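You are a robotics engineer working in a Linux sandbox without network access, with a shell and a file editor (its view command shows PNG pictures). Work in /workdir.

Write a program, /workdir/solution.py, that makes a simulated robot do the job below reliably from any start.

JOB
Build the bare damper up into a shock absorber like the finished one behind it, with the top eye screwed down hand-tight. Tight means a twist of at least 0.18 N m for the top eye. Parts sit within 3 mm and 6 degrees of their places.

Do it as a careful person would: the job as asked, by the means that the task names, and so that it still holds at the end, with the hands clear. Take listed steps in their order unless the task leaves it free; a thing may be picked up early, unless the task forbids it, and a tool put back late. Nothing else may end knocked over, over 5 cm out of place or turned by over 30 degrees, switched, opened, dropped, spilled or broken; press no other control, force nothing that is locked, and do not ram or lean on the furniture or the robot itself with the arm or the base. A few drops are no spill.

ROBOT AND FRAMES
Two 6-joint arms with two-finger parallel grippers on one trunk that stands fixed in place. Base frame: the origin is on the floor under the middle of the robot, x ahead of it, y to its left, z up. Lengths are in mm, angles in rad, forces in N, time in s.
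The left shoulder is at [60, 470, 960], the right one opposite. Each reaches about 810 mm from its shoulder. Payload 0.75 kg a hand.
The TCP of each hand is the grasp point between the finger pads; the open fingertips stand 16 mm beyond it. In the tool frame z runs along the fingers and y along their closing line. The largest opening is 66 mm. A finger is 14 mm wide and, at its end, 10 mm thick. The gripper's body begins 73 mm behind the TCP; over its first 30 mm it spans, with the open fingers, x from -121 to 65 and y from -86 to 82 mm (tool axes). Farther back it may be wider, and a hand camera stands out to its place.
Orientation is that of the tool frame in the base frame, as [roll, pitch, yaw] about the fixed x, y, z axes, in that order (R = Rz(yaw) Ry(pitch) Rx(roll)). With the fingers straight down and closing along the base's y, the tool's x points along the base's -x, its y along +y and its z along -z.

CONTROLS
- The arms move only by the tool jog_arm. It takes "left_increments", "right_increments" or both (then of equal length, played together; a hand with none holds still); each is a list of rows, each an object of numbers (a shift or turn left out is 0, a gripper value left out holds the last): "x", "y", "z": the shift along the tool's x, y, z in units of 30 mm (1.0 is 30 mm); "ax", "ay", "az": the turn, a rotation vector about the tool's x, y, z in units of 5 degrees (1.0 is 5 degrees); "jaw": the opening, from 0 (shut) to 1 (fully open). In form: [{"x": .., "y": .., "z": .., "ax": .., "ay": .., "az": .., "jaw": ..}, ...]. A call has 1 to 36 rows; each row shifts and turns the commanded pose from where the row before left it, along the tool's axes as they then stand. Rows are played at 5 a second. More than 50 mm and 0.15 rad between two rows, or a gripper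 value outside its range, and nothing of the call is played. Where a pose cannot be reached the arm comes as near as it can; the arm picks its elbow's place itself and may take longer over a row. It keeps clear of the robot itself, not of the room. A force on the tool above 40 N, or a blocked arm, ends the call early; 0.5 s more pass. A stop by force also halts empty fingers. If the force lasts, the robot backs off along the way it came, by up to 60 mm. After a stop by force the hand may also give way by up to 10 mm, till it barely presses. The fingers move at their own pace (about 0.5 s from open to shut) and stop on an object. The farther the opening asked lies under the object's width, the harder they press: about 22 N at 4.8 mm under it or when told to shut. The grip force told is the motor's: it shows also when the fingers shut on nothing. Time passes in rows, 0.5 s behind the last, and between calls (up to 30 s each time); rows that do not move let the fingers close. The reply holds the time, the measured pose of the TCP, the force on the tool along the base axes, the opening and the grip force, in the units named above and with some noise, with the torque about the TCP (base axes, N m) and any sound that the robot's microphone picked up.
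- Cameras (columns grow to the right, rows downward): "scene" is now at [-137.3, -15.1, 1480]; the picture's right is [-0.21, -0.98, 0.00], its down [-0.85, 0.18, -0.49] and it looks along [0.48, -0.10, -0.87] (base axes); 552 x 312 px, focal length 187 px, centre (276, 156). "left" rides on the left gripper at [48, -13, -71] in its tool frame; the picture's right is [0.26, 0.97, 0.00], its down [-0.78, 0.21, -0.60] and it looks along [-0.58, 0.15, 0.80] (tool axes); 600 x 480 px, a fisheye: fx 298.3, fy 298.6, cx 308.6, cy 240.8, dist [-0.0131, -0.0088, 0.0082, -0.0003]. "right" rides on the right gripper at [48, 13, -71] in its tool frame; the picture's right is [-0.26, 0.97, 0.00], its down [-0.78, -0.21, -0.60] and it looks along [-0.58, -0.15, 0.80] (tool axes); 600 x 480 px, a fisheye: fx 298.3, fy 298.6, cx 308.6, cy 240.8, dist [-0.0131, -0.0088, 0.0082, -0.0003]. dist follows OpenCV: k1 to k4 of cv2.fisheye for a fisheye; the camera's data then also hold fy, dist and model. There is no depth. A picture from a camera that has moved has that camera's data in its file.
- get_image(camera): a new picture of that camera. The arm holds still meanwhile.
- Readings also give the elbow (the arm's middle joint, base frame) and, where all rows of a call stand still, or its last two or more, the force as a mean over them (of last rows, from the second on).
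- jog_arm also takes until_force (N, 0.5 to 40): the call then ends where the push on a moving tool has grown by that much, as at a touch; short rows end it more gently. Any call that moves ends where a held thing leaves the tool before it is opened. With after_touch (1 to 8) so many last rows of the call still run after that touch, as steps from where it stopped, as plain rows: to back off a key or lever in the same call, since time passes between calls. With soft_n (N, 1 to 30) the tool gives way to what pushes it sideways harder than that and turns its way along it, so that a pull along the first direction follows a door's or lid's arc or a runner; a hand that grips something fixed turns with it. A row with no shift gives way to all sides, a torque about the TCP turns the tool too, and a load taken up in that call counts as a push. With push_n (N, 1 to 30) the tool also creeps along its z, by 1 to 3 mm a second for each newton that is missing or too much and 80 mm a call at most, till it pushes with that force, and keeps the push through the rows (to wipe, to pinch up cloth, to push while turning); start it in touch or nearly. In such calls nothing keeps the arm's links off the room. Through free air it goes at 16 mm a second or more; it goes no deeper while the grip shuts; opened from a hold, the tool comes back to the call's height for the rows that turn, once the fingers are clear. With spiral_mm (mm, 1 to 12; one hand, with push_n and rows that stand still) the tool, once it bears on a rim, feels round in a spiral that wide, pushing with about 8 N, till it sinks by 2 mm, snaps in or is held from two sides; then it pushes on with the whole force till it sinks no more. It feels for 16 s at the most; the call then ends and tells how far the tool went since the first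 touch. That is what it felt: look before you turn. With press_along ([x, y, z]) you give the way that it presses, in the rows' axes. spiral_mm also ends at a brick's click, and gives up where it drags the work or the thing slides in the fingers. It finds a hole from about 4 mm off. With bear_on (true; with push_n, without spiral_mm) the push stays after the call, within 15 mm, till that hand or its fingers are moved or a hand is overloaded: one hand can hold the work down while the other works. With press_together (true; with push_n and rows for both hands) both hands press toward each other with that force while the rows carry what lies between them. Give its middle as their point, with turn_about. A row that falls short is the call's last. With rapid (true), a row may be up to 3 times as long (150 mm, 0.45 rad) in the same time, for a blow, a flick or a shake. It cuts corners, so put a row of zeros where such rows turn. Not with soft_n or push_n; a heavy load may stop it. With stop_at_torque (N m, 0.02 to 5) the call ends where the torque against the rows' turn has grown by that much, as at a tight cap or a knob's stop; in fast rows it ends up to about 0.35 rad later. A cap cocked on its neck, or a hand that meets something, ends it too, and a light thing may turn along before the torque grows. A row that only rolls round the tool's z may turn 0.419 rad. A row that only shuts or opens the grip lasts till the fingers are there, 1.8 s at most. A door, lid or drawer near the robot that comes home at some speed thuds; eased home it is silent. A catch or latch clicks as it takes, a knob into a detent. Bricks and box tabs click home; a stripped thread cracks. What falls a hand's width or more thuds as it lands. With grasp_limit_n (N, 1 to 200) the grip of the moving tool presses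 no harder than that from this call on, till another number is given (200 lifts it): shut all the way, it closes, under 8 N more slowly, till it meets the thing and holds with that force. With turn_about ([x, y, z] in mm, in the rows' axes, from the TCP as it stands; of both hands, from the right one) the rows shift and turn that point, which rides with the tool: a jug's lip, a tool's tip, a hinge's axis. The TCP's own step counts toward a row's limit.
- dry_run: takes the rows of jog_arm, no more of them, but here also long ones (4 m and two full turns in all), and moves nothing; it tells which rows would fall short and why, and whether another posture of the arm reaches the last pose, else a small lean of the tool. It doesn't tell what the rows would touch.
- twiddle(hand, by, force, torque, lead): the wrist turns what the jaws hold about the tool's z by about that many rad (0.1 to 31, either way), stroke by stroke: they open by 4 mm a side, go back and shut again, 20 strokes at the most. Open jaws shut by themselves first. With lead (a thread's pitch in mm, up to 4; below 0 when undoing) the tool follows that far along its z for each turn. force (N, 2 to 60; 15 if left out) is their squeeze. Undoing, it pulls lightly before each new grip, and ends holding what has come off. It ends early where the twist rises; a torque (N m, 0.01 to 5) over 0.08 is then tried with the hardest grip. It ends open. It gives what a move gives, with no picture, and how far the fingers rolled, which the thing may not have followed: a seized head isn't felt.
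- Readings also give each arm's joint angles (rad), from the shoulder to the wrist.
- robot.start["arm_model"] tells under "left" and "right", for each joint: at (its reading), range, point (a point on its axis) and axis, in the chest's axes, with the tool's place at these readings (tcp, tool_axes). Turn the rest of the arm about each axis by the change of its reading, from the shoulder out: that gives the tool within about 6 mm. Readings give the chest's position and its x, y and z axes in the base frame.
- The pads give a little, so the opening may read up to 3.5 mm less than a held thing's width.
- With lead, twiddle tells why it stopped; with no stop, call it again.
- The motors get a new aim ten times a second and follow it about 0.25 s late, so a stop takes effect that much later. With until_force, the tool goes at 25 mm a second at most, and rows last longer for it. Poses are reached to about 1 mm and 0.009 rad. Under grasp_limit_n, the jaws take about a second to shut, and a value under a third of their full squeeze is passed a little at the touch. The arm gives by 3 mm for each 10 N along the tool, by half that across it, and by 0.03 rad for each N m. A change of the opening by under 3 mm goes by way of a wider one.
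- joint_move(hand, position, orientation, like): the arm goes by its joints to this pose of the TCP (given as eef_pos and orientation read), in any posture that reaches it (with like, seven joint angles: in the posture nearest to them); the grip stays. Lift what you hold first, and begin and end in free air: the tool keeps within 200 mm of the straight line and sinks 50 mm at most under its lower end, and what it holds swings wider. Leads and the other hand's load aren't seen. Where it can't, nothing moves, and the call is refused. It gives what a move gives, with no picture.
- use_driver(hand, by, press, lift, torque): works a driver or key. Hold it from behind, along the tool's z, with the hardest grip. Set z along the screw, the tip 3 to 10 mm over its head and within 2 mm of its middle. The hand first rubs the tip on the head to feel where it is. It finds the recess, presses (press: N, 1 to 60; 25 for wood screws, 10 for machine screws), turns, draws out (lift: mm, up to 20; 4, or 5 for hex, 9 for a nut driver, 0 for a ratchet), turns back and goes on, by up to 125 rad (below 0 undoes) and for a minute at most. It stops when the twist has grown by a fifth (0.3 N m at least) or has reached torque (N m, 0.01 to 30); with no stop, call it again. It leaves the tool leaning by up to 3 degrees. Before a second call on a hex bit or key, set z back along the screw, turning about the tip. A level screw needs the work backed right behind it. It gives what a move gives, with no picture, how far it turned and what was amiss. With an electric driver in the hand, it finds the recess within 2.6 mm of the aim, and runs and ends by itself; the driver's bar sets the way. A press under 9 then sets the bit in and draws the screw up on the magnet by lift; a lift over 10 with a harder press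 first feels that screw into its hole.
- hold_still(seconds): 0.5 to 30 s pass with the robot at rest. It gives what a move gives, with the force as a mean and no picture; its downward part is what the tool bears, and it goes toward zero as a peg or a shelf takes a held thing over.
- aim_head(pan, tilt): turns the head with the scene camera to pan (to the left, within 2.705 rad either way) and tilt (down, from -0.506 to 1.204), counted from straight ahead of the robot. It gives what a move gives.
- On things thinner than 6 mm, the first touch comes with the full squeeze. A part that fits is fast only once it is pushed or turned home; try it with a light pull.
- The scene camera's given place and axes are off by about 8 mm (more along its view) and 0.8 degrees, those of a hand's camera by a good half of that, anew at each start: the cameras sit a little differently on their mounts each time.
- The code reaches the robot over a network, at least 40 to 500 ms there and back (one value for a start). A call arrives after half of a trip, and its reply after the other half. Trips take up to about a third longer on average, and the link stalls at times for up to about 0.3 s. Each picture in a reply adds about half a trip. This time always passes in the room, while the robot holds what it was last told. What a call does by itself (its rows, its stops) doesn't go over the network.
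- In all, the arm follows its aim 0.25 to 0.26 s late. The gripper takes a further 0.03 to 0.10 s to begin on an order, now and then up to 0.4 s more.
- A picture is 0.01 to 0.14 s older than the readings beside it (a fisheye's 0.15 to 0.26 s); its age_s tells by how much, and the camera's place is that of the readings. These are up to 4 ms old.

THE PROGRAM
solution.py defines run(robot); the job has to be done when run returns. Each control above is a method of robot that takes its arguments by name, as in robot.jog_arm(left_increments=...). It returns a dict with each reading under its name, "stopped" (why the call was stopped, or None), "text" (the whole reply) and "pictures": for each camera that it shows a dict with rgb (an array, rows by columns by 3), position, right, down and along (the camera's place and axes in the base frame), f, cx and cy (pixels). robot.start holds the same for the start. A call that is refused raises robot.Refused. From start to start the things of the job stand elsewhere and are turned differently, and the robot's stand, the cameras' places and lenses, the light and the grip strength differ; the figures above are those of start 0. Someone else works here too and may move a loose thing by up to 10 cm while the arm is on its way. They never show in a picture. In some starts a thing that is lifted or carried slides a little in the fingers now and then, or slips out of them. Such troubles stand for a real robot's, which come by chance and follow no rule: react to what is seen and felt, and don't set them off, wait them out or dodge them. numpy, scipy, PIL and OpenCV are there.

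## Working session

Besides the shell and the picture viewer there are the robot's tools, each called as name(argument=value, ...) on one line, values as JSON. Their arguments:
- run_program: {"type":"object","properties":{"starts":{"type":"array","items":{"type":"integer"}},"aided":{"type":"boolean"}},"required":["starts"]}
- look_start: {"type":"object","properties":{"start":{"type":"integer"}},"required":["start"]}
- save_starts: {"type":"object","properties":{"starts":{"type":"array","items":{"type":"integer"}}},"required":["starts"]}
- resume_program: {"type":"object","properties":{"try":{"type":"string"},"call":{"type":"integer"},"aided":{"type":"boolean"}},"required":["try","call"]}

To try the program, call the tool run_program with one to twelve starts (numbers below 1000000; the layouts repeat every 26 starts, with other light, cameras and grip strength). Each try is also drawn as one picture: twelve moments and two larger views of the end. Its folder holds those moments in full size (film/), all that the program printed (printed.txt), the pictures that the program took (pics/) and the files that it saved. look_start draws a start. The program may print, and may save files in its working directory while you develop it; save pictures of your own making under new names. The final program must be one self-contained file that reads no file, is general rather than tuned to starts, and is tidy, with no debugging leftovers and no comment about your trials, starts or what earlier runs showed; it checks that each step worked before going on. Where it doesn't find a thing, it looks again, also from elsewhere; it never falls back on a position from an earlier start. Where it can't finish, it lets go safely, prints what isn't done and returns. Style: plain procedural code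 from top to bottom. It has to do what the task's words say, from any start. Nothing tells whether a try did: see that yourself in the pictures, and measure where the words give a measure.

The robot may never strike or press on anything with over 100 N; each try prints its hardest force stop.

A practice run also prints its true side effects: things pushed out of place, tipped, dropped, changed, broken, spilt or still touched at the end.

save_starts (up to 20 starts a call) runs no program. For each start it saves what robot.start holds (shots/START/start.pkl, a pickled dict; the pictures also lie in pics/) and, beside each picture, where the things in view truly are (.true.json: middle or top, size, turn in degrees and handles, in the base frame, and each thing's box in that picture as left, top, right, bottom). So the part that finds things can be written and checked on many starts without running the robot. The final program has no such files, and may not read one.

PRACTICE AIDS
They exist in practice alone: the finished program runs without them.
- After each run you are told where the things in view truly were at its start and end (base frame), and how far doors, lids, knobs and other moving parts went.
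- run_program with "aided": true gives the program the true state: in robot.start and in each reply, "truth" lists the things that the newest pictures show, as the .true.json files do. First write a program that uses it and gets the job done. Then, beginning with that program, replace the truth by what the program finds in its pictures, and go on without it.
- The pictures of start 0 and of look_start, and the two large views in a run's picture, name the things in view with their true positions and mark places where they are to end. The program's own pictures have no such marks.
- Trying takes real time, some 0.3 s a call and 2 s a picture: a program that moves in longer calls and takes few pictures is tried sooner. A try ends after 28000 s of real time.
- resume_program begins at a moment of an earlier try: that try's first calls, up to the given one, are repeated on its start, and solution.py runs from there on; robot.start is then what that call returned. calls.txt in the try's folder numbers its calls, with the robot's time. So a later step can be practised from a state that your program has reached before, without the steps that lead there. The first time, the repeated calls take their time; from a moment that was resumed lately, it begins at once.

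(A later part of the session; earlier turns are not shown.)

```bash
cd /workdir && sed -n 1081,1590p solution.py
```

```text
            if locate(name, views, place, span):
                return
    if not locate(name, views, middle, 380, least=0.6):
        raise Unfinished(f"the {name} is not to be seen")


def look_closely(hand, name):
    """Correct the pose of a loose part from just above it. False if it, or one beside it, is not as it was."""
    view, before = look(hand), dict(now.loose)
    for other, frame in before.items():
        rest, near = now.rest[other], np.linalg.norm(frame[:2, 3] - before[name][:2, 3]) < 150
        if other == name or near and in_sight(view, frame @ rest, other) > 0.9:
            headings = HEADINGS[other] if other == "spring" and not lies(rest) else (0,)
            found, score = fit_part(other, [view], frame, rest, headings)
            doubted = other == name and (score < 0.55 or name in DISCS)
            match = doubted and best_match(name, [view], frame[:3, 3], 45)
            if match and abs(match[1][2, 2] - rest[2, 2]) > 0.1:
                now.loose[name], now.rest[name] = match[:2]
                return False
            if score < (0.42 if other == name else 0.25):
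                forget(other)
            elif other == name:
                now.loose[name] = found
    return len(now.loose) == len(before)


def pick(hand, name, planned):
    """Grip a loose part in about the planned tool pose. True if the hand then holds it."""
    part, expected = PARTS[name], now.loose[name]
    on_table, round_about = expected[2, 3] < TABLE + 20, name != "top eye" and abs(now.rest[name][2, 2]) > 0.9
    travel(hand, raised(planned, part.height - part.tips + 45), grip_gap(name))
    for height in (part.height - part.tips + 8, 6):
        if on_table and not look_closely(hand, name):
            return False
        frame = pose(now.loose[name][:3, 3], expected[:3, :3]) if round_about else now.loose[name]
        tool = frame @ inverse(expected) @ planned
        glide(hand, raised(tool, height))
    glide(hand, tool, 3, free=False)
    set_fingers(hand, 0)
    if not holds(hand, name):
        set_fingers(hand, grip_gap(name))
        forget(name)
        return False
    centred = inverse(tool_pose(hand)) @ now.loose.pop(name)
    centred[1, 3] = 0
    now.held = SimpleNamespace(name=name, hand=hand, taken=centred @ now.rest[name], pose=centred @ now.rest[name])
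    if on_table and not (lies(now.rest[name]) and name in now.stood):
        now.stood[name] = frame[:3, 3]
    if not on_table:
        draw_off(hand)
    return True


def all_round(place):
    return [pose(place, turn(heading * Z)) for heading in ALL_ROUND]


def put_down(rest, frames):
    """Set the held part on the table with this rest, in the handiest of these frames."""
    name, hand = now.held.name, now.held.hand
    grip = now.held.taken if name in DISCS else now.held.pose
    tool = setting_pose(hand, name, grip, rest, frames)[1]
    frame = tool @ grip @ inverse(rest)
    travel(hand, raised(tool, 35))
    if name not in DISCS:
        look_at_held(hand)
        tool = frame @ rest @ inverse(now.held.pose)
    glide(hand, raised(tool, 8))
    glide(hand, raised(tool, -2), 3, free=False)
    if np.linalg.norm((tool_pose(hand) - tool)[:3, 3]) > 20:
        raise Unfinished(f"the {name} does not get down to the table")
    now.held, now.loose[name], now.rest[name] = None, frame, rest
    set_fingers(hand, grip_gap(name))


def stand_up(name):
    """Stand up a fallen part; where that is awkward, first lay it in a handier direction. False if no hand can."""
    raising = lying_grips(name, (0.55, 0.65, 0.8))
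    turning = lying_grips(name, (-0.7, -0.35, 0, 0.35, 0.7), (-0.6, 0, 0.6) if name == "top eye" else (0,))
    for reluctance in (6, 40):
        frame, rest = now.loose[name], now.rest[name]
        spots = all_round(frame[:3, 3]) + all_round(now.stood.get(name, frame[:3, 3]))
        direct, *later = moving_plans(name, [frame] + spots, raising, STANDING, spots)
        least = min(plan.cost for plan in later)
        handy = [spot for spot, plan in zip(spots, later) if plan.cost <= least + 2]
        detour = moving_plans(name, [frame], turning, rest, handy)[0]
        if min(direct.cost, detour.cost + least) >= IMPOSSIBLE:
            return False
        plan, goal = direct, (STANDING, spots)
        if direct.cost > detour.cost + least + reluctance:
            plan, goal = detour, (rest, handy)
        if pick(plan.hand, name, plan.tool):
            put_down(*goal)
        if plan is direct or name not in now.loose:
            break
    return True


def free_frames(without=None):
    """Frames in all headings at free places of the table near the damper."""
    places = carry(now.damper, np.array([(x, y, 0) for x in (-40, 50, 140) for y in (-180, -115, -50, 50, 115, 170)]))
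    return [frame for place in places if room_at(place, without) > 65 for frame in all_round(place)[::3]]


def tip_over(name):
    """Right a fallen disc. False if no hand can.

    Near the table the hand cannot turn it all the way, so it is turned past its balance and let go as low as may be.
    """
    frame, frames = now.loose[name], free_frames(name)
    starts = all_round(frame[:3, 3]) if now.rest[name] is UPSIDE_DOWN else [frame]
    grips = lying_grips(name, (0, 0.35, 0.6, 0.7, 0.78, 0.88))
    if not frames:
        return False
    for height in (30, 44, 54):
        plan = cheapest(moving_plans(name, starts, grips, tipped(1.1, 9, height), frames))
        if plan.cost < IMPOSSIBLE:
            now.loose[name] = plan.start
            if pick(plan.hand, name, plan.tool):
                put_down(tipped(1.1, 9, height), frames)
                forget(name)
            return True
    return False


def shift_aside(name):
    """Move a part, as it stands or lies, to a free place near the damper. False if no hand can."""
    frames, rest = free_frames(), now.rest[name]
    headings = CLOCK[::3] if name == "top eye" else ALL_ROUND[::2]
    grips = [holding_pose(name, np.zeros(3), tilt, heading) for tilt in (0, 0.4, 0.7, 0.82) for heading in headings]
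    if lies(rest):
        grips = lying_grips(name, (-0.7, -0.35, 0, 0.35, 0.7), CLOCK[:6] if rest is UPSIDE_DOWN else (0,))
    if not frames:
        return False
    plan = moving_plans(name, [now.loose[name]], grips, rest, frames)[0]
    if plan.cost < IMPOSSIBLE and pick(plan.hand, name, plan.tool):
        put_down(rest, frames)
    return plan.cost < IMPOSSIBLE


def take(name):
    """Find a part and grip it upright, making room for that where needed. Gives the hand and the grip's tilt."""
    for _ in range(8):
        for other in 2 * list(PARTS):
            if other not in now.loose and other not in now.fitted:
                find_again(other)
        place = now.loose[name][:3, 3]
        nearest = sorted(now.loose, key=lambda other: np.linalg.norm(now.loose[other][:3, 3] - place))
        if lies(now.rest[name]):
            possible = tip_over(name) if name in DISCS else stand_up(name)
        else:
            plan = fitting_plan(name)
            possible = plan.cost < IMPOSSIBLE
            if possible and pick(plan.hand, name, plan.tool):
                return plan.hand, plan.tilt
        if not possible and not any(shift_aside(other) for other in nearest[:2]):
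            raise Unfinished(f"no hand gets at the {name}")
    raise Unfinished(f"the fingers do not get hold of the {name}")


def look_at_held(hand):
    """Measure how the part lies in the fingers; it swings most easily about their closing line. Gives the view."""
    name, before = now.held.name, now.held.pose
    view = look(hand)
    tool, pad = view["pose"] @ inverse(now.mount[hand]), pose(PARTS[name].pad)
    pivot, to_part = (inverse(before) @ pad)[:3, 3], before[:3, :3].T
    spread = [np.r_[to_part @ shift, 0, 0, 0] for shift in np.diag([3, 0.7, 3])]
    spread += [np.r_[np.cross(pivot, to_part @ swing), to_part @ swing] for swing in np.diag([0.015, 0.06, 0.015])]
    spread += [np.r_[0, 0, 0, 0, 0, 0.15 if name == "spring" else 0.02]]
    best_merit = 0.3
    for swing in (0, 0.2, -0.2):
        guess = tool @ pad @ pose(axes=turn(swing * Y)) @ inverse(pad) @ before
        found, score, _ = fit([view], SHAPES[name], guess, np.array(spread).T, (10, 7, 5, 3, 2, 1.5, 1, 0.8))
        merit = score - 0.5 * np.linalg.norm(twist_of(inverse(tool @ before) @ found)[3:5])
        if merit > best_merit:
            best_merit, now.held.pose = merit, inverse(tool) @ found
    view["screens"] = placed(tool @ now.held.pose, post(PARTS[name].radius + 1, 0, PARTS[name].height, "core"))
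    return view


# ---------------------------------------------------------------- putting a part on

def foot_height(hand):
    return held_frame(hand)[2, 3] - TABLE


def off_axis(hand):
    return np.linalg.norm(held_frame(hand)[:2, 3] - now.damper[:2, 3])


def over_rod(hand, height, ahead=0.0):
    """The tool pose that has the held part upright on the damper's axis, its foot at this height.

    ahead shifts the part away from the wrist.
    """
    axes = held_frame(hand)[:3, :3]
    foot = now.damper[:3, 3] + height * Z + ahead * unit(np.cross(tool_pose(hand)[:3, 1], Z))
    return leaned(hand, pose(foot, turn(np.cross(axes[:, 2], Z)) @ axes) @ inverse(now.held.pose), foot)


def lowest_foot(hand):
    """How far down the held part can be carried before it is seated or the rod would meet the gripper."""
    rod = pillars()[3:4]
    heights = np.arange(PARTS[now.held.name].seat, ROD_TIP, 2)
    return next(height for height in heights if clearance(carry(over_rod(hand, height), HAND_BULK), rod) > 5)


def aim(hand, height, ahead=0.0):
    """Bring the held part's foot down to this height over the damper, again if need be, till it is well met."""
    allowance = np.zeros(3)
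    for tolerance, gain in ((1.0, 0.3), (1.3, 0.7), (1.6, 0.7), (2, 0)):
        glide(hand, pose(allowance) @ over_rod(hand, height + 10, ahead))
        target = over_rod(hand, height, ahead)
        glide(hand, pose(allowance) @ target)
        miss = (held_frame(hand) - target @ now.held.pose)[:3, 3] * [1, 1, 0]
        if abs(miss @ target[:3, 1]) < tolerance and np.linalg.norm(miss) < tolerance + 0.8:
            return
        allowance -= gain * miss


def wiggle_down(hand, height, ahead=0.0, swings=(0.016, 0.016)):
    """Sink slowly till the held part's foot would be at this height, while the wrist swings it round a little."""
    start = now.command[hand]
    way = joints_for(hand, over_rod(hand, height, ahead)) - read_joints(hand)
    shares = np.linspace(0, 1, 35)[1:, None]
    phases, fading = np.arange(len(shares)) * np.pi / 3, np.minimum(np.minimum(shares, 1 - shares) * 8, 1)
    postures = start + shares * way
    postures[:, 3:5] += fading * swings * np.column_stack([np.cos(phases), np.sin(phases)])
    follow(hand, list(postures), 25)


def well_held():
    """Whether the part still lies in the fingers much as it was taken."""
    shift = twist_of(inverse(now.held.taken) @ now.held.pose)
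    pad = np.array(PARTS[now.held.name].pad)
    grip = carry(inverse(now.held.pose), pad) - carry(inverse(now.held.taken), pad)
    return np.linalg.norm(shift[3:5]) < 0.17 and np.linalg.norm(grip) < 7


def enter(hand, name):
    """Work the held part over the edge that it has to pass. True if it went in."""
    part = PARTS[name]
    if name == "top eye":
        aim(hand, part.gate + 3, -1.5)
        wiggle_down(hand, part.gate - 3, -1.5, (0.01, 0.004))
        if foot_height(hand) > part.gate - 2:
            wiggle_down(hand, part.gate - 5, 1.5, (0.014, 0.006))
    else:
        aim(hand, part.gate + 3)
    for _ in range(2):
        wiggle_down(hand, part.gate - 10)
        look_at_held(hand)
        if off_axis(hand) > 3.5 or held_frame(hand)[2, 2] < np.cos(0.16):
            return False
        if foot_height(hand) < part.gate - 6:
            break
    return foot_height(hand) < part.gate - 4.5


def carry_down(hand):
    """Lower the held part along the damper, a stretch at a time, and feel for the way where it sticks."""
    goal = lowest_foot(hand)
    while foot_height(hand) > goal + 4:
        before = foot_height(hand)
        aimed = max(before - 22, goal - 2)
        glide(hand, over_rod(hand, aimed), 4, free=False)
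        if foot_height(hand) > aimed + 6:
            wiggle_down(hand, max(aimed, foot_height(hand) - 8))
            look_at_held(hand)
            if foot_height(hand) > max(before - 3, goal + 4):
                return False
    return True


def draw_off(hand):
    """Lift the held part till it is over the edge that it has to pass."""
    glide(hand, raised(tool_pose(hand), PARTS[now.held.name].gate + 18 - foot_height(hand)), free=False)
    if now.adrift[hand]:
        anchor(hand)


def put_on(hand, name, tilt):
    """Thread the held part onto the damper and carry it down as far as the hand can. True if that worked."""
    travel(hand, hover_pose(hand, name, tilt)[1])
    sight_damper(look_at_held(hand))
    for _ in range(4):
        if not well_held():
            break
        if name == "collar":
            glide(hand, over_rod(hand, PARTS[name].gate + 19), 8)
            sight_damper(look_at_held(hand))
        if (name == "spring" or enter(hand, name)) and carry_down(hand):
            return True
        draw_off(hand)
        sight_damper(look_at_held(hand))
    return False


def put_back():
    """Stand the held part where it last stood on the table."""
    hand = now.held.hand
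    if off_axis(hand) < 15:
        glide(hand, raised(tool_pose(hand), max(ROD_TIP + 18 - foot_height(hand), 0)), free=False)
    put_down(STANDING, all_round(now.stood[now.held.name]))


def let_go(hand):
    """Open the fingers and lift them clear of the rod."""
    name, now.held = now.held.name, None
    set_fingers(hand, grip_gap(name))
    tool = tool_pose(hand)
    glide(hand, raised(tool, max(TABLE + ROD_TIP + 45 - tool[2, 3], 45)), 12, free=False)


def seated(frame, height):
    """Whether a pose, counted from the damper's, is upright on its axis at this height."""
    return abs(frame[2, 3] - height - 0.7) < 3 and np.hypot(*frame[:2, 3]) < 3.5 and frame[2, 2] > np.cos(0.08)


def find_on_damper(hand, name, height):
    """Look at the damper from the side for a part that should be at this height.

    Gives its pose counted from the damper's, or None if it is not on it.
    """
    part, best, best_score = PARTS[name], None, 0.45
    upright = [now.damper @ pose(height * Z, turn(heading * Z)) for heading in HEADINGS.get(name, (0,))]
    higher = [raised(frame, rise) for frame in upright for rise in np.arange(9, part.gate - height + 6, 9)]
    for swing in (0, 0.7, -0.7):
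        now.fitted[name] = pose(height * Z)
        travel(hand, viewpoint(hand, now.damper[:3, 3] + (height / 2 + 50) * Z, 0.85, 200, swing), 66)
        del now.fitted[name]
        view = look(hand)
        view["screens"] = placed(upright[0], post(part.radius + 1, 0, part.height, "core"))
        sight_damper(view)
        view["screens"] = placed(now.damper, DAMPER)
        for guesses, tilt, handicap in ((upright, 0.02, 0), (higher, 0.1, 0.03)):
            found, score, _ = best_fit([view], SHAPES[name], guesses, np.diag([1, 1, 4, tilt, tilt, 0.25]))
            if score - handicap > best_score:
                best, best_score = inverse(now.damper) @ found, score - handicap
        if best_score > 0.52 and seated(best, height):
            break
    return best


def install(name):
    """Bring a part to its place on the damper, and see that it is there."""
    for _ in range(8):
        try:
            hand, tilt = take(name)
            if not put_on(hand, name, tilt):
                put_back()
                continue
            now.last_seen[name] = held_frame(hand)[:3, 3]
            let_go(hand)
        except Lost as loss:
            print(f"Looking again, as {loss}.")
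            hand = loss.hand
            if np.linalg.norm(now.last_seen[name][:2] - now.damper[:2, 3]) > 25:
                continue
        frame = find_on_damper(hand, name, PARTS[name].seat)
        if frame is not None and seated(frame, PARTS[name].seat):
            now.fitted[name] = frame
            return
        if frame is not None:
            now.loose[name], now.rest[name] = now.damper @ frame, STANDING
    raise Unfinished(f"the {name} does not go onto the damper")


# ---------------------------------------------------------------- screwing the top eye down

EYE_HOME = PARTS["cap"].seat + PARTS["cap"].height
TIGHT = 0.42  # N m beyond the wrist's own friction: well over the 0.18 asked, as the reading is rough
STROKE_END = 1.6  # the wrist's angle where a stroke ends


def around_eye(hand, heading, rise=0):
    """The tool pose with the fingers upright on either side of the top eye's ring."""
    foot = now.damper[:3, 3] + (EYE_HOME + 3 + rise) * Z
    return leaned(hand, holding_pose("top eye", foot, 0, heading), foot + 32 * Z)


def roll(hand, angle, step, sink=0, **options):
    """Turn the wrist alone, while the hand sinks a little. True if it went all the way."""
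    start = now.command[hand]
    lower = start + joints_for(hand, raised(tool_pose(hand), -sink)) - read_joints(hand)
    postures = np.linspace(lower, lower + [0, 0, 0, 0, 0, angle], int(abs(angle) / step) + 2)
    frames = [chain(joints)[-1] for joints in (start, *postures[1:])]
    now.command[hand] = postures[-1]
    rows = [row(twist_of(inverse(first) @ second)) for first, second in zip(frames, frames[1:])]
    return jog(hand, rows + [row()] * 3, **options)


def twist_felt(hand):
    """The torque against the wrist's turning clockwise, its own friction included."""
    return -np.array(now.reading[hand + "_torque"]) @ chain(read_joints(hand))[-1][:3, 2]


def tighten(hand, friction):
    """Turn on by small steps. True once the twist is that of a tight eye."""
    for step in range(16):
        roll(hand, 0.05, 0.06)
        twist = twist_felt(hand) - friction
        if twist > TIGHT:
            print(f"The top eye stands a twist of {twist:.2f} N m.")
            return True
        if step > 3 and twist < 0.1:
            break
    return False


def grip_eye(hand):
    """Lower the open fingers round the top eye and shut them on its flat sides. True if they hold it so."""
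    for _ in range(3):
        if now.adrift[hand]:
            glide(hand, raised(tool_pose(hand), 12), free=False)
            anchor(hand)
        heading = bearing(-tool_pose(hand)[:, 0])
        miss = tool_pose(hand)[:3, 3] - around_eye(hand, heading)[:3, 3]
        if np.hypot(*miss[:2]) > 2.5 or abs(miss[2]) > 5:
            glide(hand, around_eye(hand, heading, 10))
            glide(hand, around_eye(hand, heading), 3)
        set_fingers(hand, 0)
        width = opening(hand)
        if 16 < width < 25:
            return True
        set_fingers(hand, 56)
        if width < 16:
            break
        roll(hand, -np.sign(read_joints(hand)[5]) * np.pi / 2, 0.4)
    return False


def turn_eye(hand, way, strokes):
    """Turn the top eye by half turns, down (way 1) or up (way -1), and lift the hand off it.

    Gives the number of strokes after which it was tight, or 0.
    """
    eye = now.damper @ now.fitted["top eye"]
    heading = min(bearing(eye[:, 0]) + np.array([0, np.pi]),
                  key=lambda heading: abs(joints_for(hand, around_eye(hand, heading))[5] + way))
    travel(hand, around_eye(hand, heading, 35), 56)
    roll(hand, -0.1, 0.2)
    roll(hand, 0.1, 0.06)
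    friction, tight_after = max(twist_felt(hand), 0.08), 0
    for stroke in range(1, strokes + 1):
        if not grip_eye(hand):
            break
        angle = way * STROKE_END - read_joints(hand)[5]
        if way > 0:
            ran = roll(hand, angle, 0.15, sink=2 if stroke == 1 else 0.6, stop_at_torque=0.22)
            if (not ran or twist_felt(hand) - friction > 0.2) and tighten(hand, friction):
                tight_after = stroke
        else:
            roll(hand, angle, 0.15, sink=-0.6)
        set_fingers(hand, 56)
        if tight_after:
            break
        if way * read_joints(hand)[5] > 0.3:
            roll(hand, -way * np.pi, 0.4)
    glide(hand, raised(tool_pose(hand), 45), 12, free=False)
    return tight_after


def screw_down():
    """Screw the top eye down till it is tight, and see that it then sits on the cap."""
    hand = min(SIDE, key=lambda hand: np.linalg.norm(now.damper[:3, 3] - shoulder(hand) - now.errors[hand][6:9]))
    for _ in range(3):
        strokes = turn_eye(hand, 1, 16)
        frame = find_on_damper(hand, "top eye", EYE_HOME)
        if frame is None:
            install("top eye")
            continue
        now.fitted["top eye"] = frame
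        if strokes and seated(frame, EYE_HOME):
            return
        if strokes:
            print("The top eye is stuck before it is down; it is undone and started anew.")
            turn_eye(hand, -1, strokes + 1)
    raise Unfinished("the top eye does not get tight on the cap")


# ---------------------------------------------------------------- the job

def clear_hands():
    """Put down what is still held, and take both hands away from the work."""
    try:
        if now.held:
            put_back()
    except (Unfinished, now.robot.Refused) as trouble:
        print("The part in the hand was not put back:", trouble)
    for hand in SIDE:
        if now.damper is not None and not now.held:
            park(hand)


def run(robot):
    begin(robot)
    to_do = [f"fit the {name}" for name in PARTS] + ["screw the top eye down"]
    try:
        survey()
        for name in PARTS:
            install(name)
            to_do.pop(0)
        screw_down()
        print("The shock absorber is built and its top eye is tight.")
    except (Unfinished, robot.Refused) as trouble:
        print(f"Stopped, as {trouble}. Not done: {', '.join(to_do)}.")
    clear_hands()
```

```bash
cd /workdir && cp solution.py dev/solution_033.py && rm -rf dev/src_033 && cp -r src dev/src_033 && md5sum solution.py && grep -c DBG solution.py
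```

```text
1a9f6998357d674b920a3b9612b73a61  solution.py
0
```

run_program(starts=[110,111,112,113,114,115,116,117])

```text
start 110: the program ran to its end; ended at 543 s after 178 calls; force stops 0; side effects: none; picture: runs/033_start110/film.png
truly, at the start (base frame, mm): spring collar middle [383.0, 45.0, 739.0], turned 56.0 degrees; yellow bump stop middle [567.0, -71.0, 741.0], turned -123.0 degrees; red shock spring middle [469.0, 48.0, 787.0], turned -41.0 degrees; black spring cap middle [412.0, -204.0, 739.0], turned 170.0 degrees; top eye middle [347.0, -31.0, 754.0], turned -102.0 degrees; silver gear shaft middle [470.0, -415.0, 777.0], turned 90.0 degrees; small red-sealed bearing middle [385.0, -415.0, 742.0], turned 90.0 degrees
truly, at the end (base frame, mm): spring collar middle [430.0, -50.0, 783.0], turned 72.0 degrees; yellow bump stop middle [430.0, -50.0, 856.0], turned -99.0 degrees; red shock spring middle [429.0, -50.0, 839.0], turned 18.0 degrees; black spring cap middle [430.0, -50.0, 900.0], turned 171.0 degrees; top eye middle [430.0, -50.0, 933.0], turned -70.0 degrees; silver gear shaft middle [470.0, -415.0, 777.0], turned 90.0 degrees; brown gear shaft middle [470.0, -479.0, 777.0], turned 90.0 degrees; small red-sealed bearing middle [385.0, -415.0, 742.0], turned 90.0 degrees; large red-sealed bearing middle [385.0, -479.0, 744.0], turned 90.0 degrees; shaft block middle [425.0, -447.0, 742.0], turned -90.0 degrees; medium brown gear middle [595.0, -435.0, 740.0], turned -120.0 degrees; small silver gear middle [595.0, -520.0, 740.0], turned 70.0 degrees
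The top eye stands a twist of 0.46 N m.
The shock absorber is built and its top eye is tight.

start 111: the program ran to its end; ended at 524 s after 194 calls; force stops 0; side effects: none; picture: runs/033_start111/film.png
truly, at the start (base frame, mm): spring collar middle [415.0, -23.0, 739.0], turned -84.0 degrees; yellow bump stop middle [509.0, -17.0, 741.0], turned 31.0 degrees; red shock spring middle [331.0, -225.0, 787.0], turned -141.0 degrees; black spring cap middle [328.0, -334.0, 739.0], turned 22.0 degrees; top eye middle [414.0, 50.0, 754.0], turned -130.0 degrees; silver gear shaft middle [370.0, -465.0, 777.0], turned 90.0 degrees; small red-sealed bearing middle [285.0, -465.0, 742.0], turned 90.0 degrees; brown gear shaft middle [370.0, -529.0, 777.0], turned 90.0 degrees; shaft block middle [325.0, -497.0, 742.0], turned -90.0 degrees; large red-sealed bearing middle [285.0, -529.0, 744.0], turned 90.0 degrees; medium brown gear middle [495.0, -485.0, 740.0], turned -120.0 degrees
truly, at the end (base frame, mm): spring collar middle [330.0, -100.0, 783.0], turned -100.0 degrees; yellow bump stop middle [330.0, -100.0, 856.0], turned 40.0 degrees; red shock spring middle [329.0, -101.0, 839.0], turned -132.0 degrees; black spring cap middle [330.0, -100.0, 900.0], turned 35.0 degrees; top eye middle [330.0, -100.0, 933.0], turned -156.0 degrees; silver gear shaft middle [370.0, -465.0, 777.0], turned 90.0 degrees; brown gear shaft middle [370.0, -529.0, 777.0], turned 90.0 degrees; small red-sealed bearing middle [285.0, -465.0, 742.0], turned 90.0 degrees; shaft block middle [325.0, -497.0, 742.0], turned -90.0 degrees; large red-sealed bearing middle [285.0, -529.0, 744.0], turned 90.0 degrees; medium brown gear middle [495.0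, -485.0, 740.0], turned -120.0 degrees; small silver gear middle [495.0, -570.0, 740.0], turned 70.0 degrees
Looking again, as the cap has left the fingers.
The top eye stands a twist of 0.45 N m.
The shock absorber is built and its top eye is tight.

start 112: the program ran to its end; ended at 704 s after 213 calls; force stops 0; side effects: none; picture: runs/033_start112/film.png
truly, at the start (base frame, mm): spring collar middle [421.0, -83.0, 739.0], turned 145.0 degrees; yellow bump stop middle [360.0, 71.0, 741.0], turned 0.0 degrees; red shock spring middle [435.0, 95.0, 787.0], turned -55.0 degrees; black spring cap middle [287.0, -174.0, 739.0], turned -135.0 degrees; top eye middle [353.0, 135.0, 754.0], turned -24.0 degrees; silver gear shaft middle [370.0, -415.0, 777.0], turned 90.0 degrees; small red-sealed bearing middle [285.0, -415.0, 742.0], turned 90.0 degrees; brown gear shaft middle [370.0, -479.0, 777.0], turned 90.0 degrees; shaft block middle [325.0, -447.0, 742.0], turned -90.0 degrees
truly, at the end (base frame, mm): spring collar middle [330.0, -49.0, 783.0], turned -125.0 degrees; yellow bump stop middle [330.0, -50.0, 856.0], turned 13.0 degrees; red shock spring middle [330.0, -49.0, 839.0], turned -73.0 degrees; black spring cap middle [330.0, -50.0, 900.0], turned -113.0 degrees; top eye middle [330.0, -50.0, 933.0], turned -97.0 degrees; silver gear shaft middle [370.0, -415.0, 777.0], turned 90.0 degrees; brown gear shaft middle [370.0, -479.0, 777.0], turned 90.0 degrees; small red-sealed bearing middle [285.0, -415.0, 742.0], turned 90.0 degrees; large red-sealed bearing middle [285.0, -479.0, 744.0], turned 90.0 degrees; shaft block middle [325.0, -447.0, 742.0], turned -90.0 degrees; medium brown gear middle [495.0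, -435.0, 740.0], turned -120.0 degrees; small silver gear middle [495.0, -520.0, 740.0], turned 70.0 degrees; large brown gear middle [495.0, -610.0, 740.0], turned -52.0 degrees
Looking again, as the collar has left the fingers.
Looking again, as the spring has left the fingers.
The top eye stands a twist of 0.45 N m.
The shock absorber is built and its top eye is tight.

start 113: the program ran to its end; ended at 522 s after 189 calls; force stops 0; side effects: none; picture: runs/033_start113/film.png
truly, at the start (base frame, mm): spring collar middle [379.0, -38.0, 739.0], turned 10.0 degrees; yellow bump stop middle [315.0, -272.0, 741.0], turned -69.0 degrees; red shock spring middle [462.0, -178.0, 787.0], turned 8.0 degrees; black spring cap middle [402.0, -275.0, 739.0], turned -138.0 degrees; top eye middle [573.0, -146.0, 754.0], turned -19.0 degrees
truly, at the end (base frame, mm): spring collar middle [380.0, -150.0, 783.0], turned -16.0 degrees; yellow bump stop middle [380.0, -150.0, 856.0], turned -58.0 degrees; red shock spring middle [380.0, -151.0, 839.0], turned 32.0 degrees; black spring cap middle [380.0, -150.0, 900.0], turned -114.0 degrees; top eye middle [380.0, -150.0, 933.0], turned 9.0 degrees; silver gear shaft middle [420.0, -515.0, 777.0], turned 90.0 degrees; small red-sealed bearing middle [335.0, -515.0, 742.0], turned 90.0 degrees; brown gear shaft middle [420.0, -579.0, 777.0], turned 90.0 degrees; large red-sealed bearing middle [335.0, -579.0, 744.0], turned 90.0 degrees; shaft block middle [375.0, -547.0, 742.0], turned -90.0 degrees; medium brown gear middle [545.0, -535.0, 740.0], turned -120.0 degrees
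Looking again, as the cap has left the fingers.
The top eye stands a twist of 0.46 N m.
The shock absorber is built and its top eye is tight.

start 114: the program ran to its end; ended at 561 s after 190 calls; force stops 0; side effects: none; picture: runs/033_start114/film.png
truly, at the start (base frame, mm): spring collar middle [596.0, 116.0, 739.0], turned 11.0 degrees; yellow bump stop middle [494.0, -172.0, 741.0], turned -109.0 degrees; red shock spring middle [471.0, 72.0, 787.0], turned -57.0 degrees; black spring cap middle [316.0, 65.0, 739.0], turned -138.0 degrees; top eye middle [332.0, -72.0, 754.0], turned -108.0 degrees; silver gear shaft middle [420.0, -365.0, 777.0], turned 90.0 degrees; small red-sealed bearing middle [335.0, -365.0, 742.0], turned 90.0 degrees
truly, at the end (base frame, mm): spring collar middle [380.0, 0.0, 783.0], turned -35.0 degrees; yellow bump stop middle [380.0, 0.0, 856.0], turned -63.0 degrees; red shock spring middle [379.0, 1.0, 839.0], turned -26.0 degrees; black spring cap middle [380.0, 0.0, 900.0], turned -112.0 degrees; top eye middle [380.0, 0.0, 933.0], turned 175.0 degrees; brown gear shaft middle [420.0, -429.0, 777.0], turned 90.0 degrees; silver gear shaft middle [420.0, -365.0, 777.0], turned 90.0 degrees; large red-sealed bearing middle [335.0, -429.0, 744.0], turned 90.0 degrees; small red-sealed bearing middle [335.0, -365.0, 742.0], turned 90.0 degrees; shaft block middle [375.0, -397.0, 742.0], turned -90.0 degrees; medium brown gear middle [545.0, -385.0, 740.0], turned -120.0 degrees; small silver gear middle [545.0, -470.0, 740.0], turned 70.0 degrees; large brown gear middle [545.0, -560.0, 740.0], turned -52.0 degrees
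The top eye stands a twist of 0.48 N m.
The shock absorber is built and its top eye is tight.

start 115: the program ran to its end; ended at 808 s after 280 calls; force stops 0; side effects: none; picture: runs/033_start115/film.png
truly, at the start (base frame, mm): spring collar middle [553.0, 200.0, 739.0], turned -33.0 degrees; yellow bump stop middle [468.0, 138.0, 741.0], turned -141.0 degrees; red shock spring middle [388.0, -92.0, 787.0], turned -132.0 degrees; black spring cap middle [469.0, 13.0, 739.0], turned -10.0 degrees; top eye middle [335.0, -4.0, 754.0], turned 178.0 degrees; silver gear shaft middle [420.0, -265.0, 777.0], turned 90.0 degrees; small red-sealed bearing middle [335.0, -265.0, 742.0], turned 90.0 degrees; shaft block middle [375.0, -297.0, 742.0], turned -90.0 degrees; brown gear shaft middle [420.0, -329.0, 777.0], turned 90.0 degrees; large red-sealed bearing middle [335.0, -329.0, 744.0], turned 90.0 degrees
truly, at the end (base frame, mm): spring collar middle [380.0, 100.0, 783.0], turned -56.0 degrees; yellow bump stop middle [380.0, 100.0, 856.0], turned -157.0 degrees; red shock spring middle [380.0, 99.0, 839.0], turned -104.0 degrees; black spring cap middle [380.0, 100.0, 900.0], turned 17.0 degrees; top eye middle [380.0, 100.0, 933.0], turned -81.0 degrees; brown gear shaft middle [420.0, -329.0, 777.0], turned 90.0 degrees; silver gear shaft middle [420.0, -265.0, 777.0], turned 90.0 degrees; large red-sealed bearing middle [335.0, -329.0, 744.0], turned 90.0 degrees; large brown gear middle [545.0, -460.0, 740.0], turned -52.0 degrees; shaft block middle [375.0, -297.0, 742.0], turned -90.0 degrees; small silver gear middle [545.0, -370.0, 740.0], turned 70.0 degrees; small red-sealed bearing middle [335.0, -265.0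, 742.0], turned 90.0 degrees; long gear tray middle [545.0, -505.0, 735.0], turned -90.0 degrees; large silver gear middle [545.0, -545.0, 740.0], turned -137.0 degrees; medium brown gear middle [545.0, -285.0, 740.0], turned -120.0 degrees; small brown gear middle [545.0, -633.0, 740.0], turned 155.0 degrees
Looking again, as the top eye has left the fingers.
Looking again, as the top eye has left the fingers.
The top eye stands a twist of 0.44 N m.
The shock absorber is built and its top eye is tight.

start 116: the program ran to its end; ended at 568 s after 207 calls; force stops 0; side effects: none; picture: runs/033_start116/film.png
truly, at the start (base frame, mm): spring collar middle [558.0, -139.0, 739.0], turned 63.0 degrees; yellow bump stop middle [431.0, -298.0, 741.0], turned 6.0 degrees; red shock spring middle [560.0, 40.0, 787.0], turned -116.0 degrees; black spring cap middle [355.0, -379.0, 739.0], turned -55.0 degrees; top eye middle [341.0, -166.0, 754.0], turned 6.0 degrees
truly, at the end (base frame, mm): spring collar middle [430.0, -149.0, 783.0], turned 63.0 degrees; yellow bump stop middle [430.0, -150.0, 856.0], turned 23.0 degrees; red shock spring middle [431.0, -149.0, 839.0], turned 170.0 degrees; black spring cap middle [430.0, -149.0, 900.0], turned -37.0 degrees; top eye middle [430.0, -150.0, 933.0], turned 13.0 degrees; silver gear shaft middle [470.0, -515.0, 777.0], turned 90.0 degrees; small red-sealed bearing middle [385.0, -515.0, 742.0], turned 90.0 degrees; brown gear shaft middle [470.0, -579.0, 777.0], turned 90.0 degrees; large red-sealed bearing middle [385.0, -579.0, 744.0], turned 90.0 degrees; shaft block middle [425.0, -547.0, 742.0], turned -90.0 degrees
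The top eye stands a twist of 0.43 N m.
The shock absorber is built and its top eye is tight.

start 117: the program ran to its end; ended at 573 s after 197 calls; force stops 0; side effects: none; picture: runs/033_start117/film.png
truly, at the start (base frame, mm): spring collar middle [303.0, 128.0, 739.0], turned 25.0 degrees; yellow bump stop middle [246.0, 62.0, 741.0], turned -54.0 degrees; red shock spring middle [478.0, 170.0, 787.0], turned 155.0 degrees; black spring cap middle [349.0, 203.0, 739.0], turned -97.0 degrees; top eye middle [455.0, -71.0, 754.0], turned 56.0 degrees
truly, at the end (base frame, mm): spring collar middle [410.0, 56.0, 783.0], turned 64.0 degrees; yellow bump stop middle [410.0, 57.0, 856.0], turned 37.0 degrees; red shock spring middle [411.0, 56.0, 839.0], turned 139.0 degrees; black spring cap middle [410.0, 56.0, 900.0], turned -112.0 degrees; top eye middle [410.0, 57.0, 933.0], turned 20.0 degrees
The top eye stands a twist of 0.55 N m.
The shock absorber is built and its top eye is tight.
```

View /workdir/runs/033_start115/film.png

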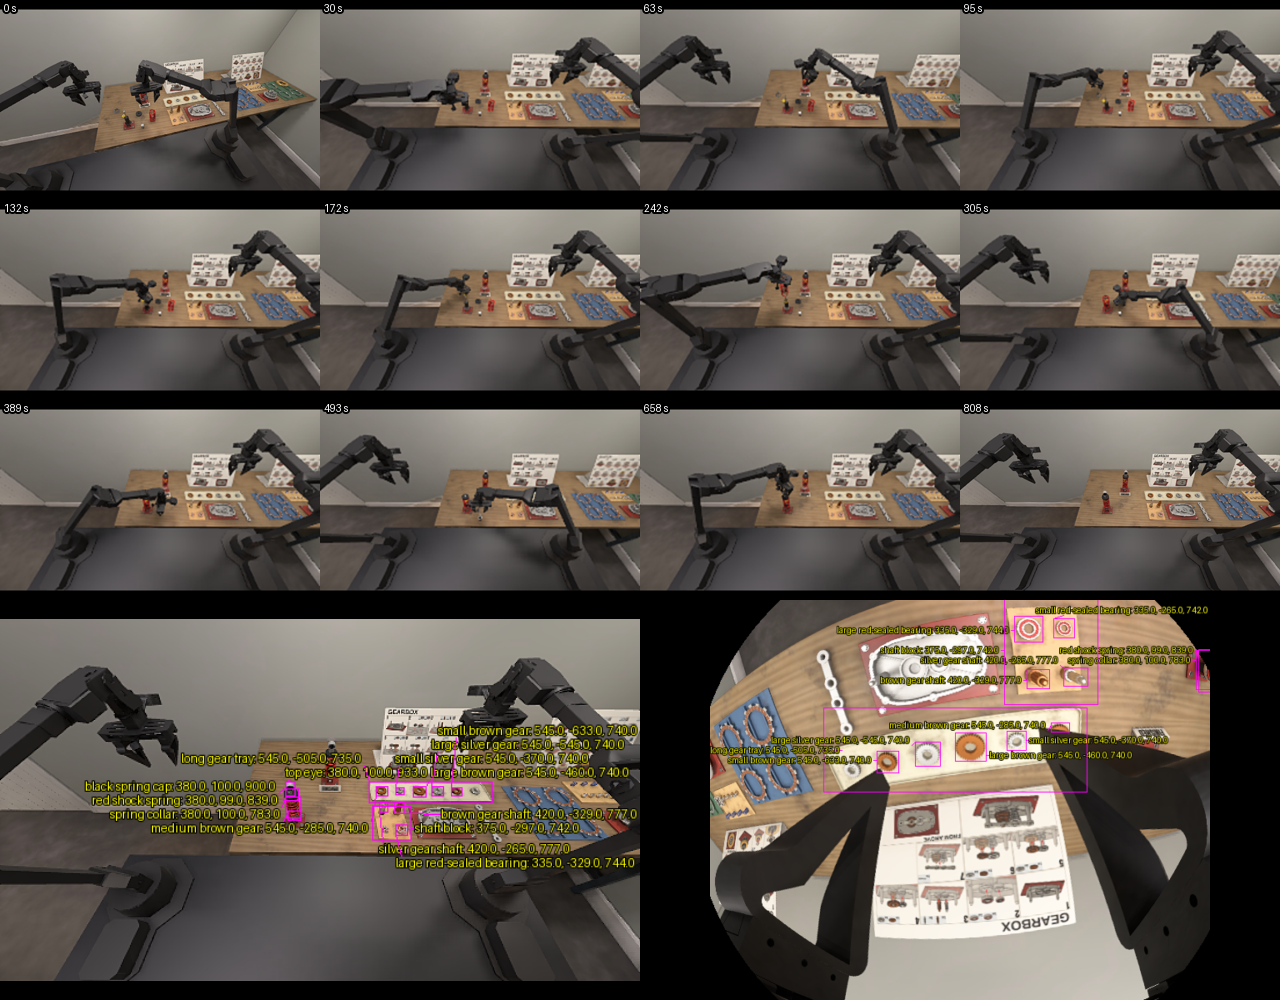

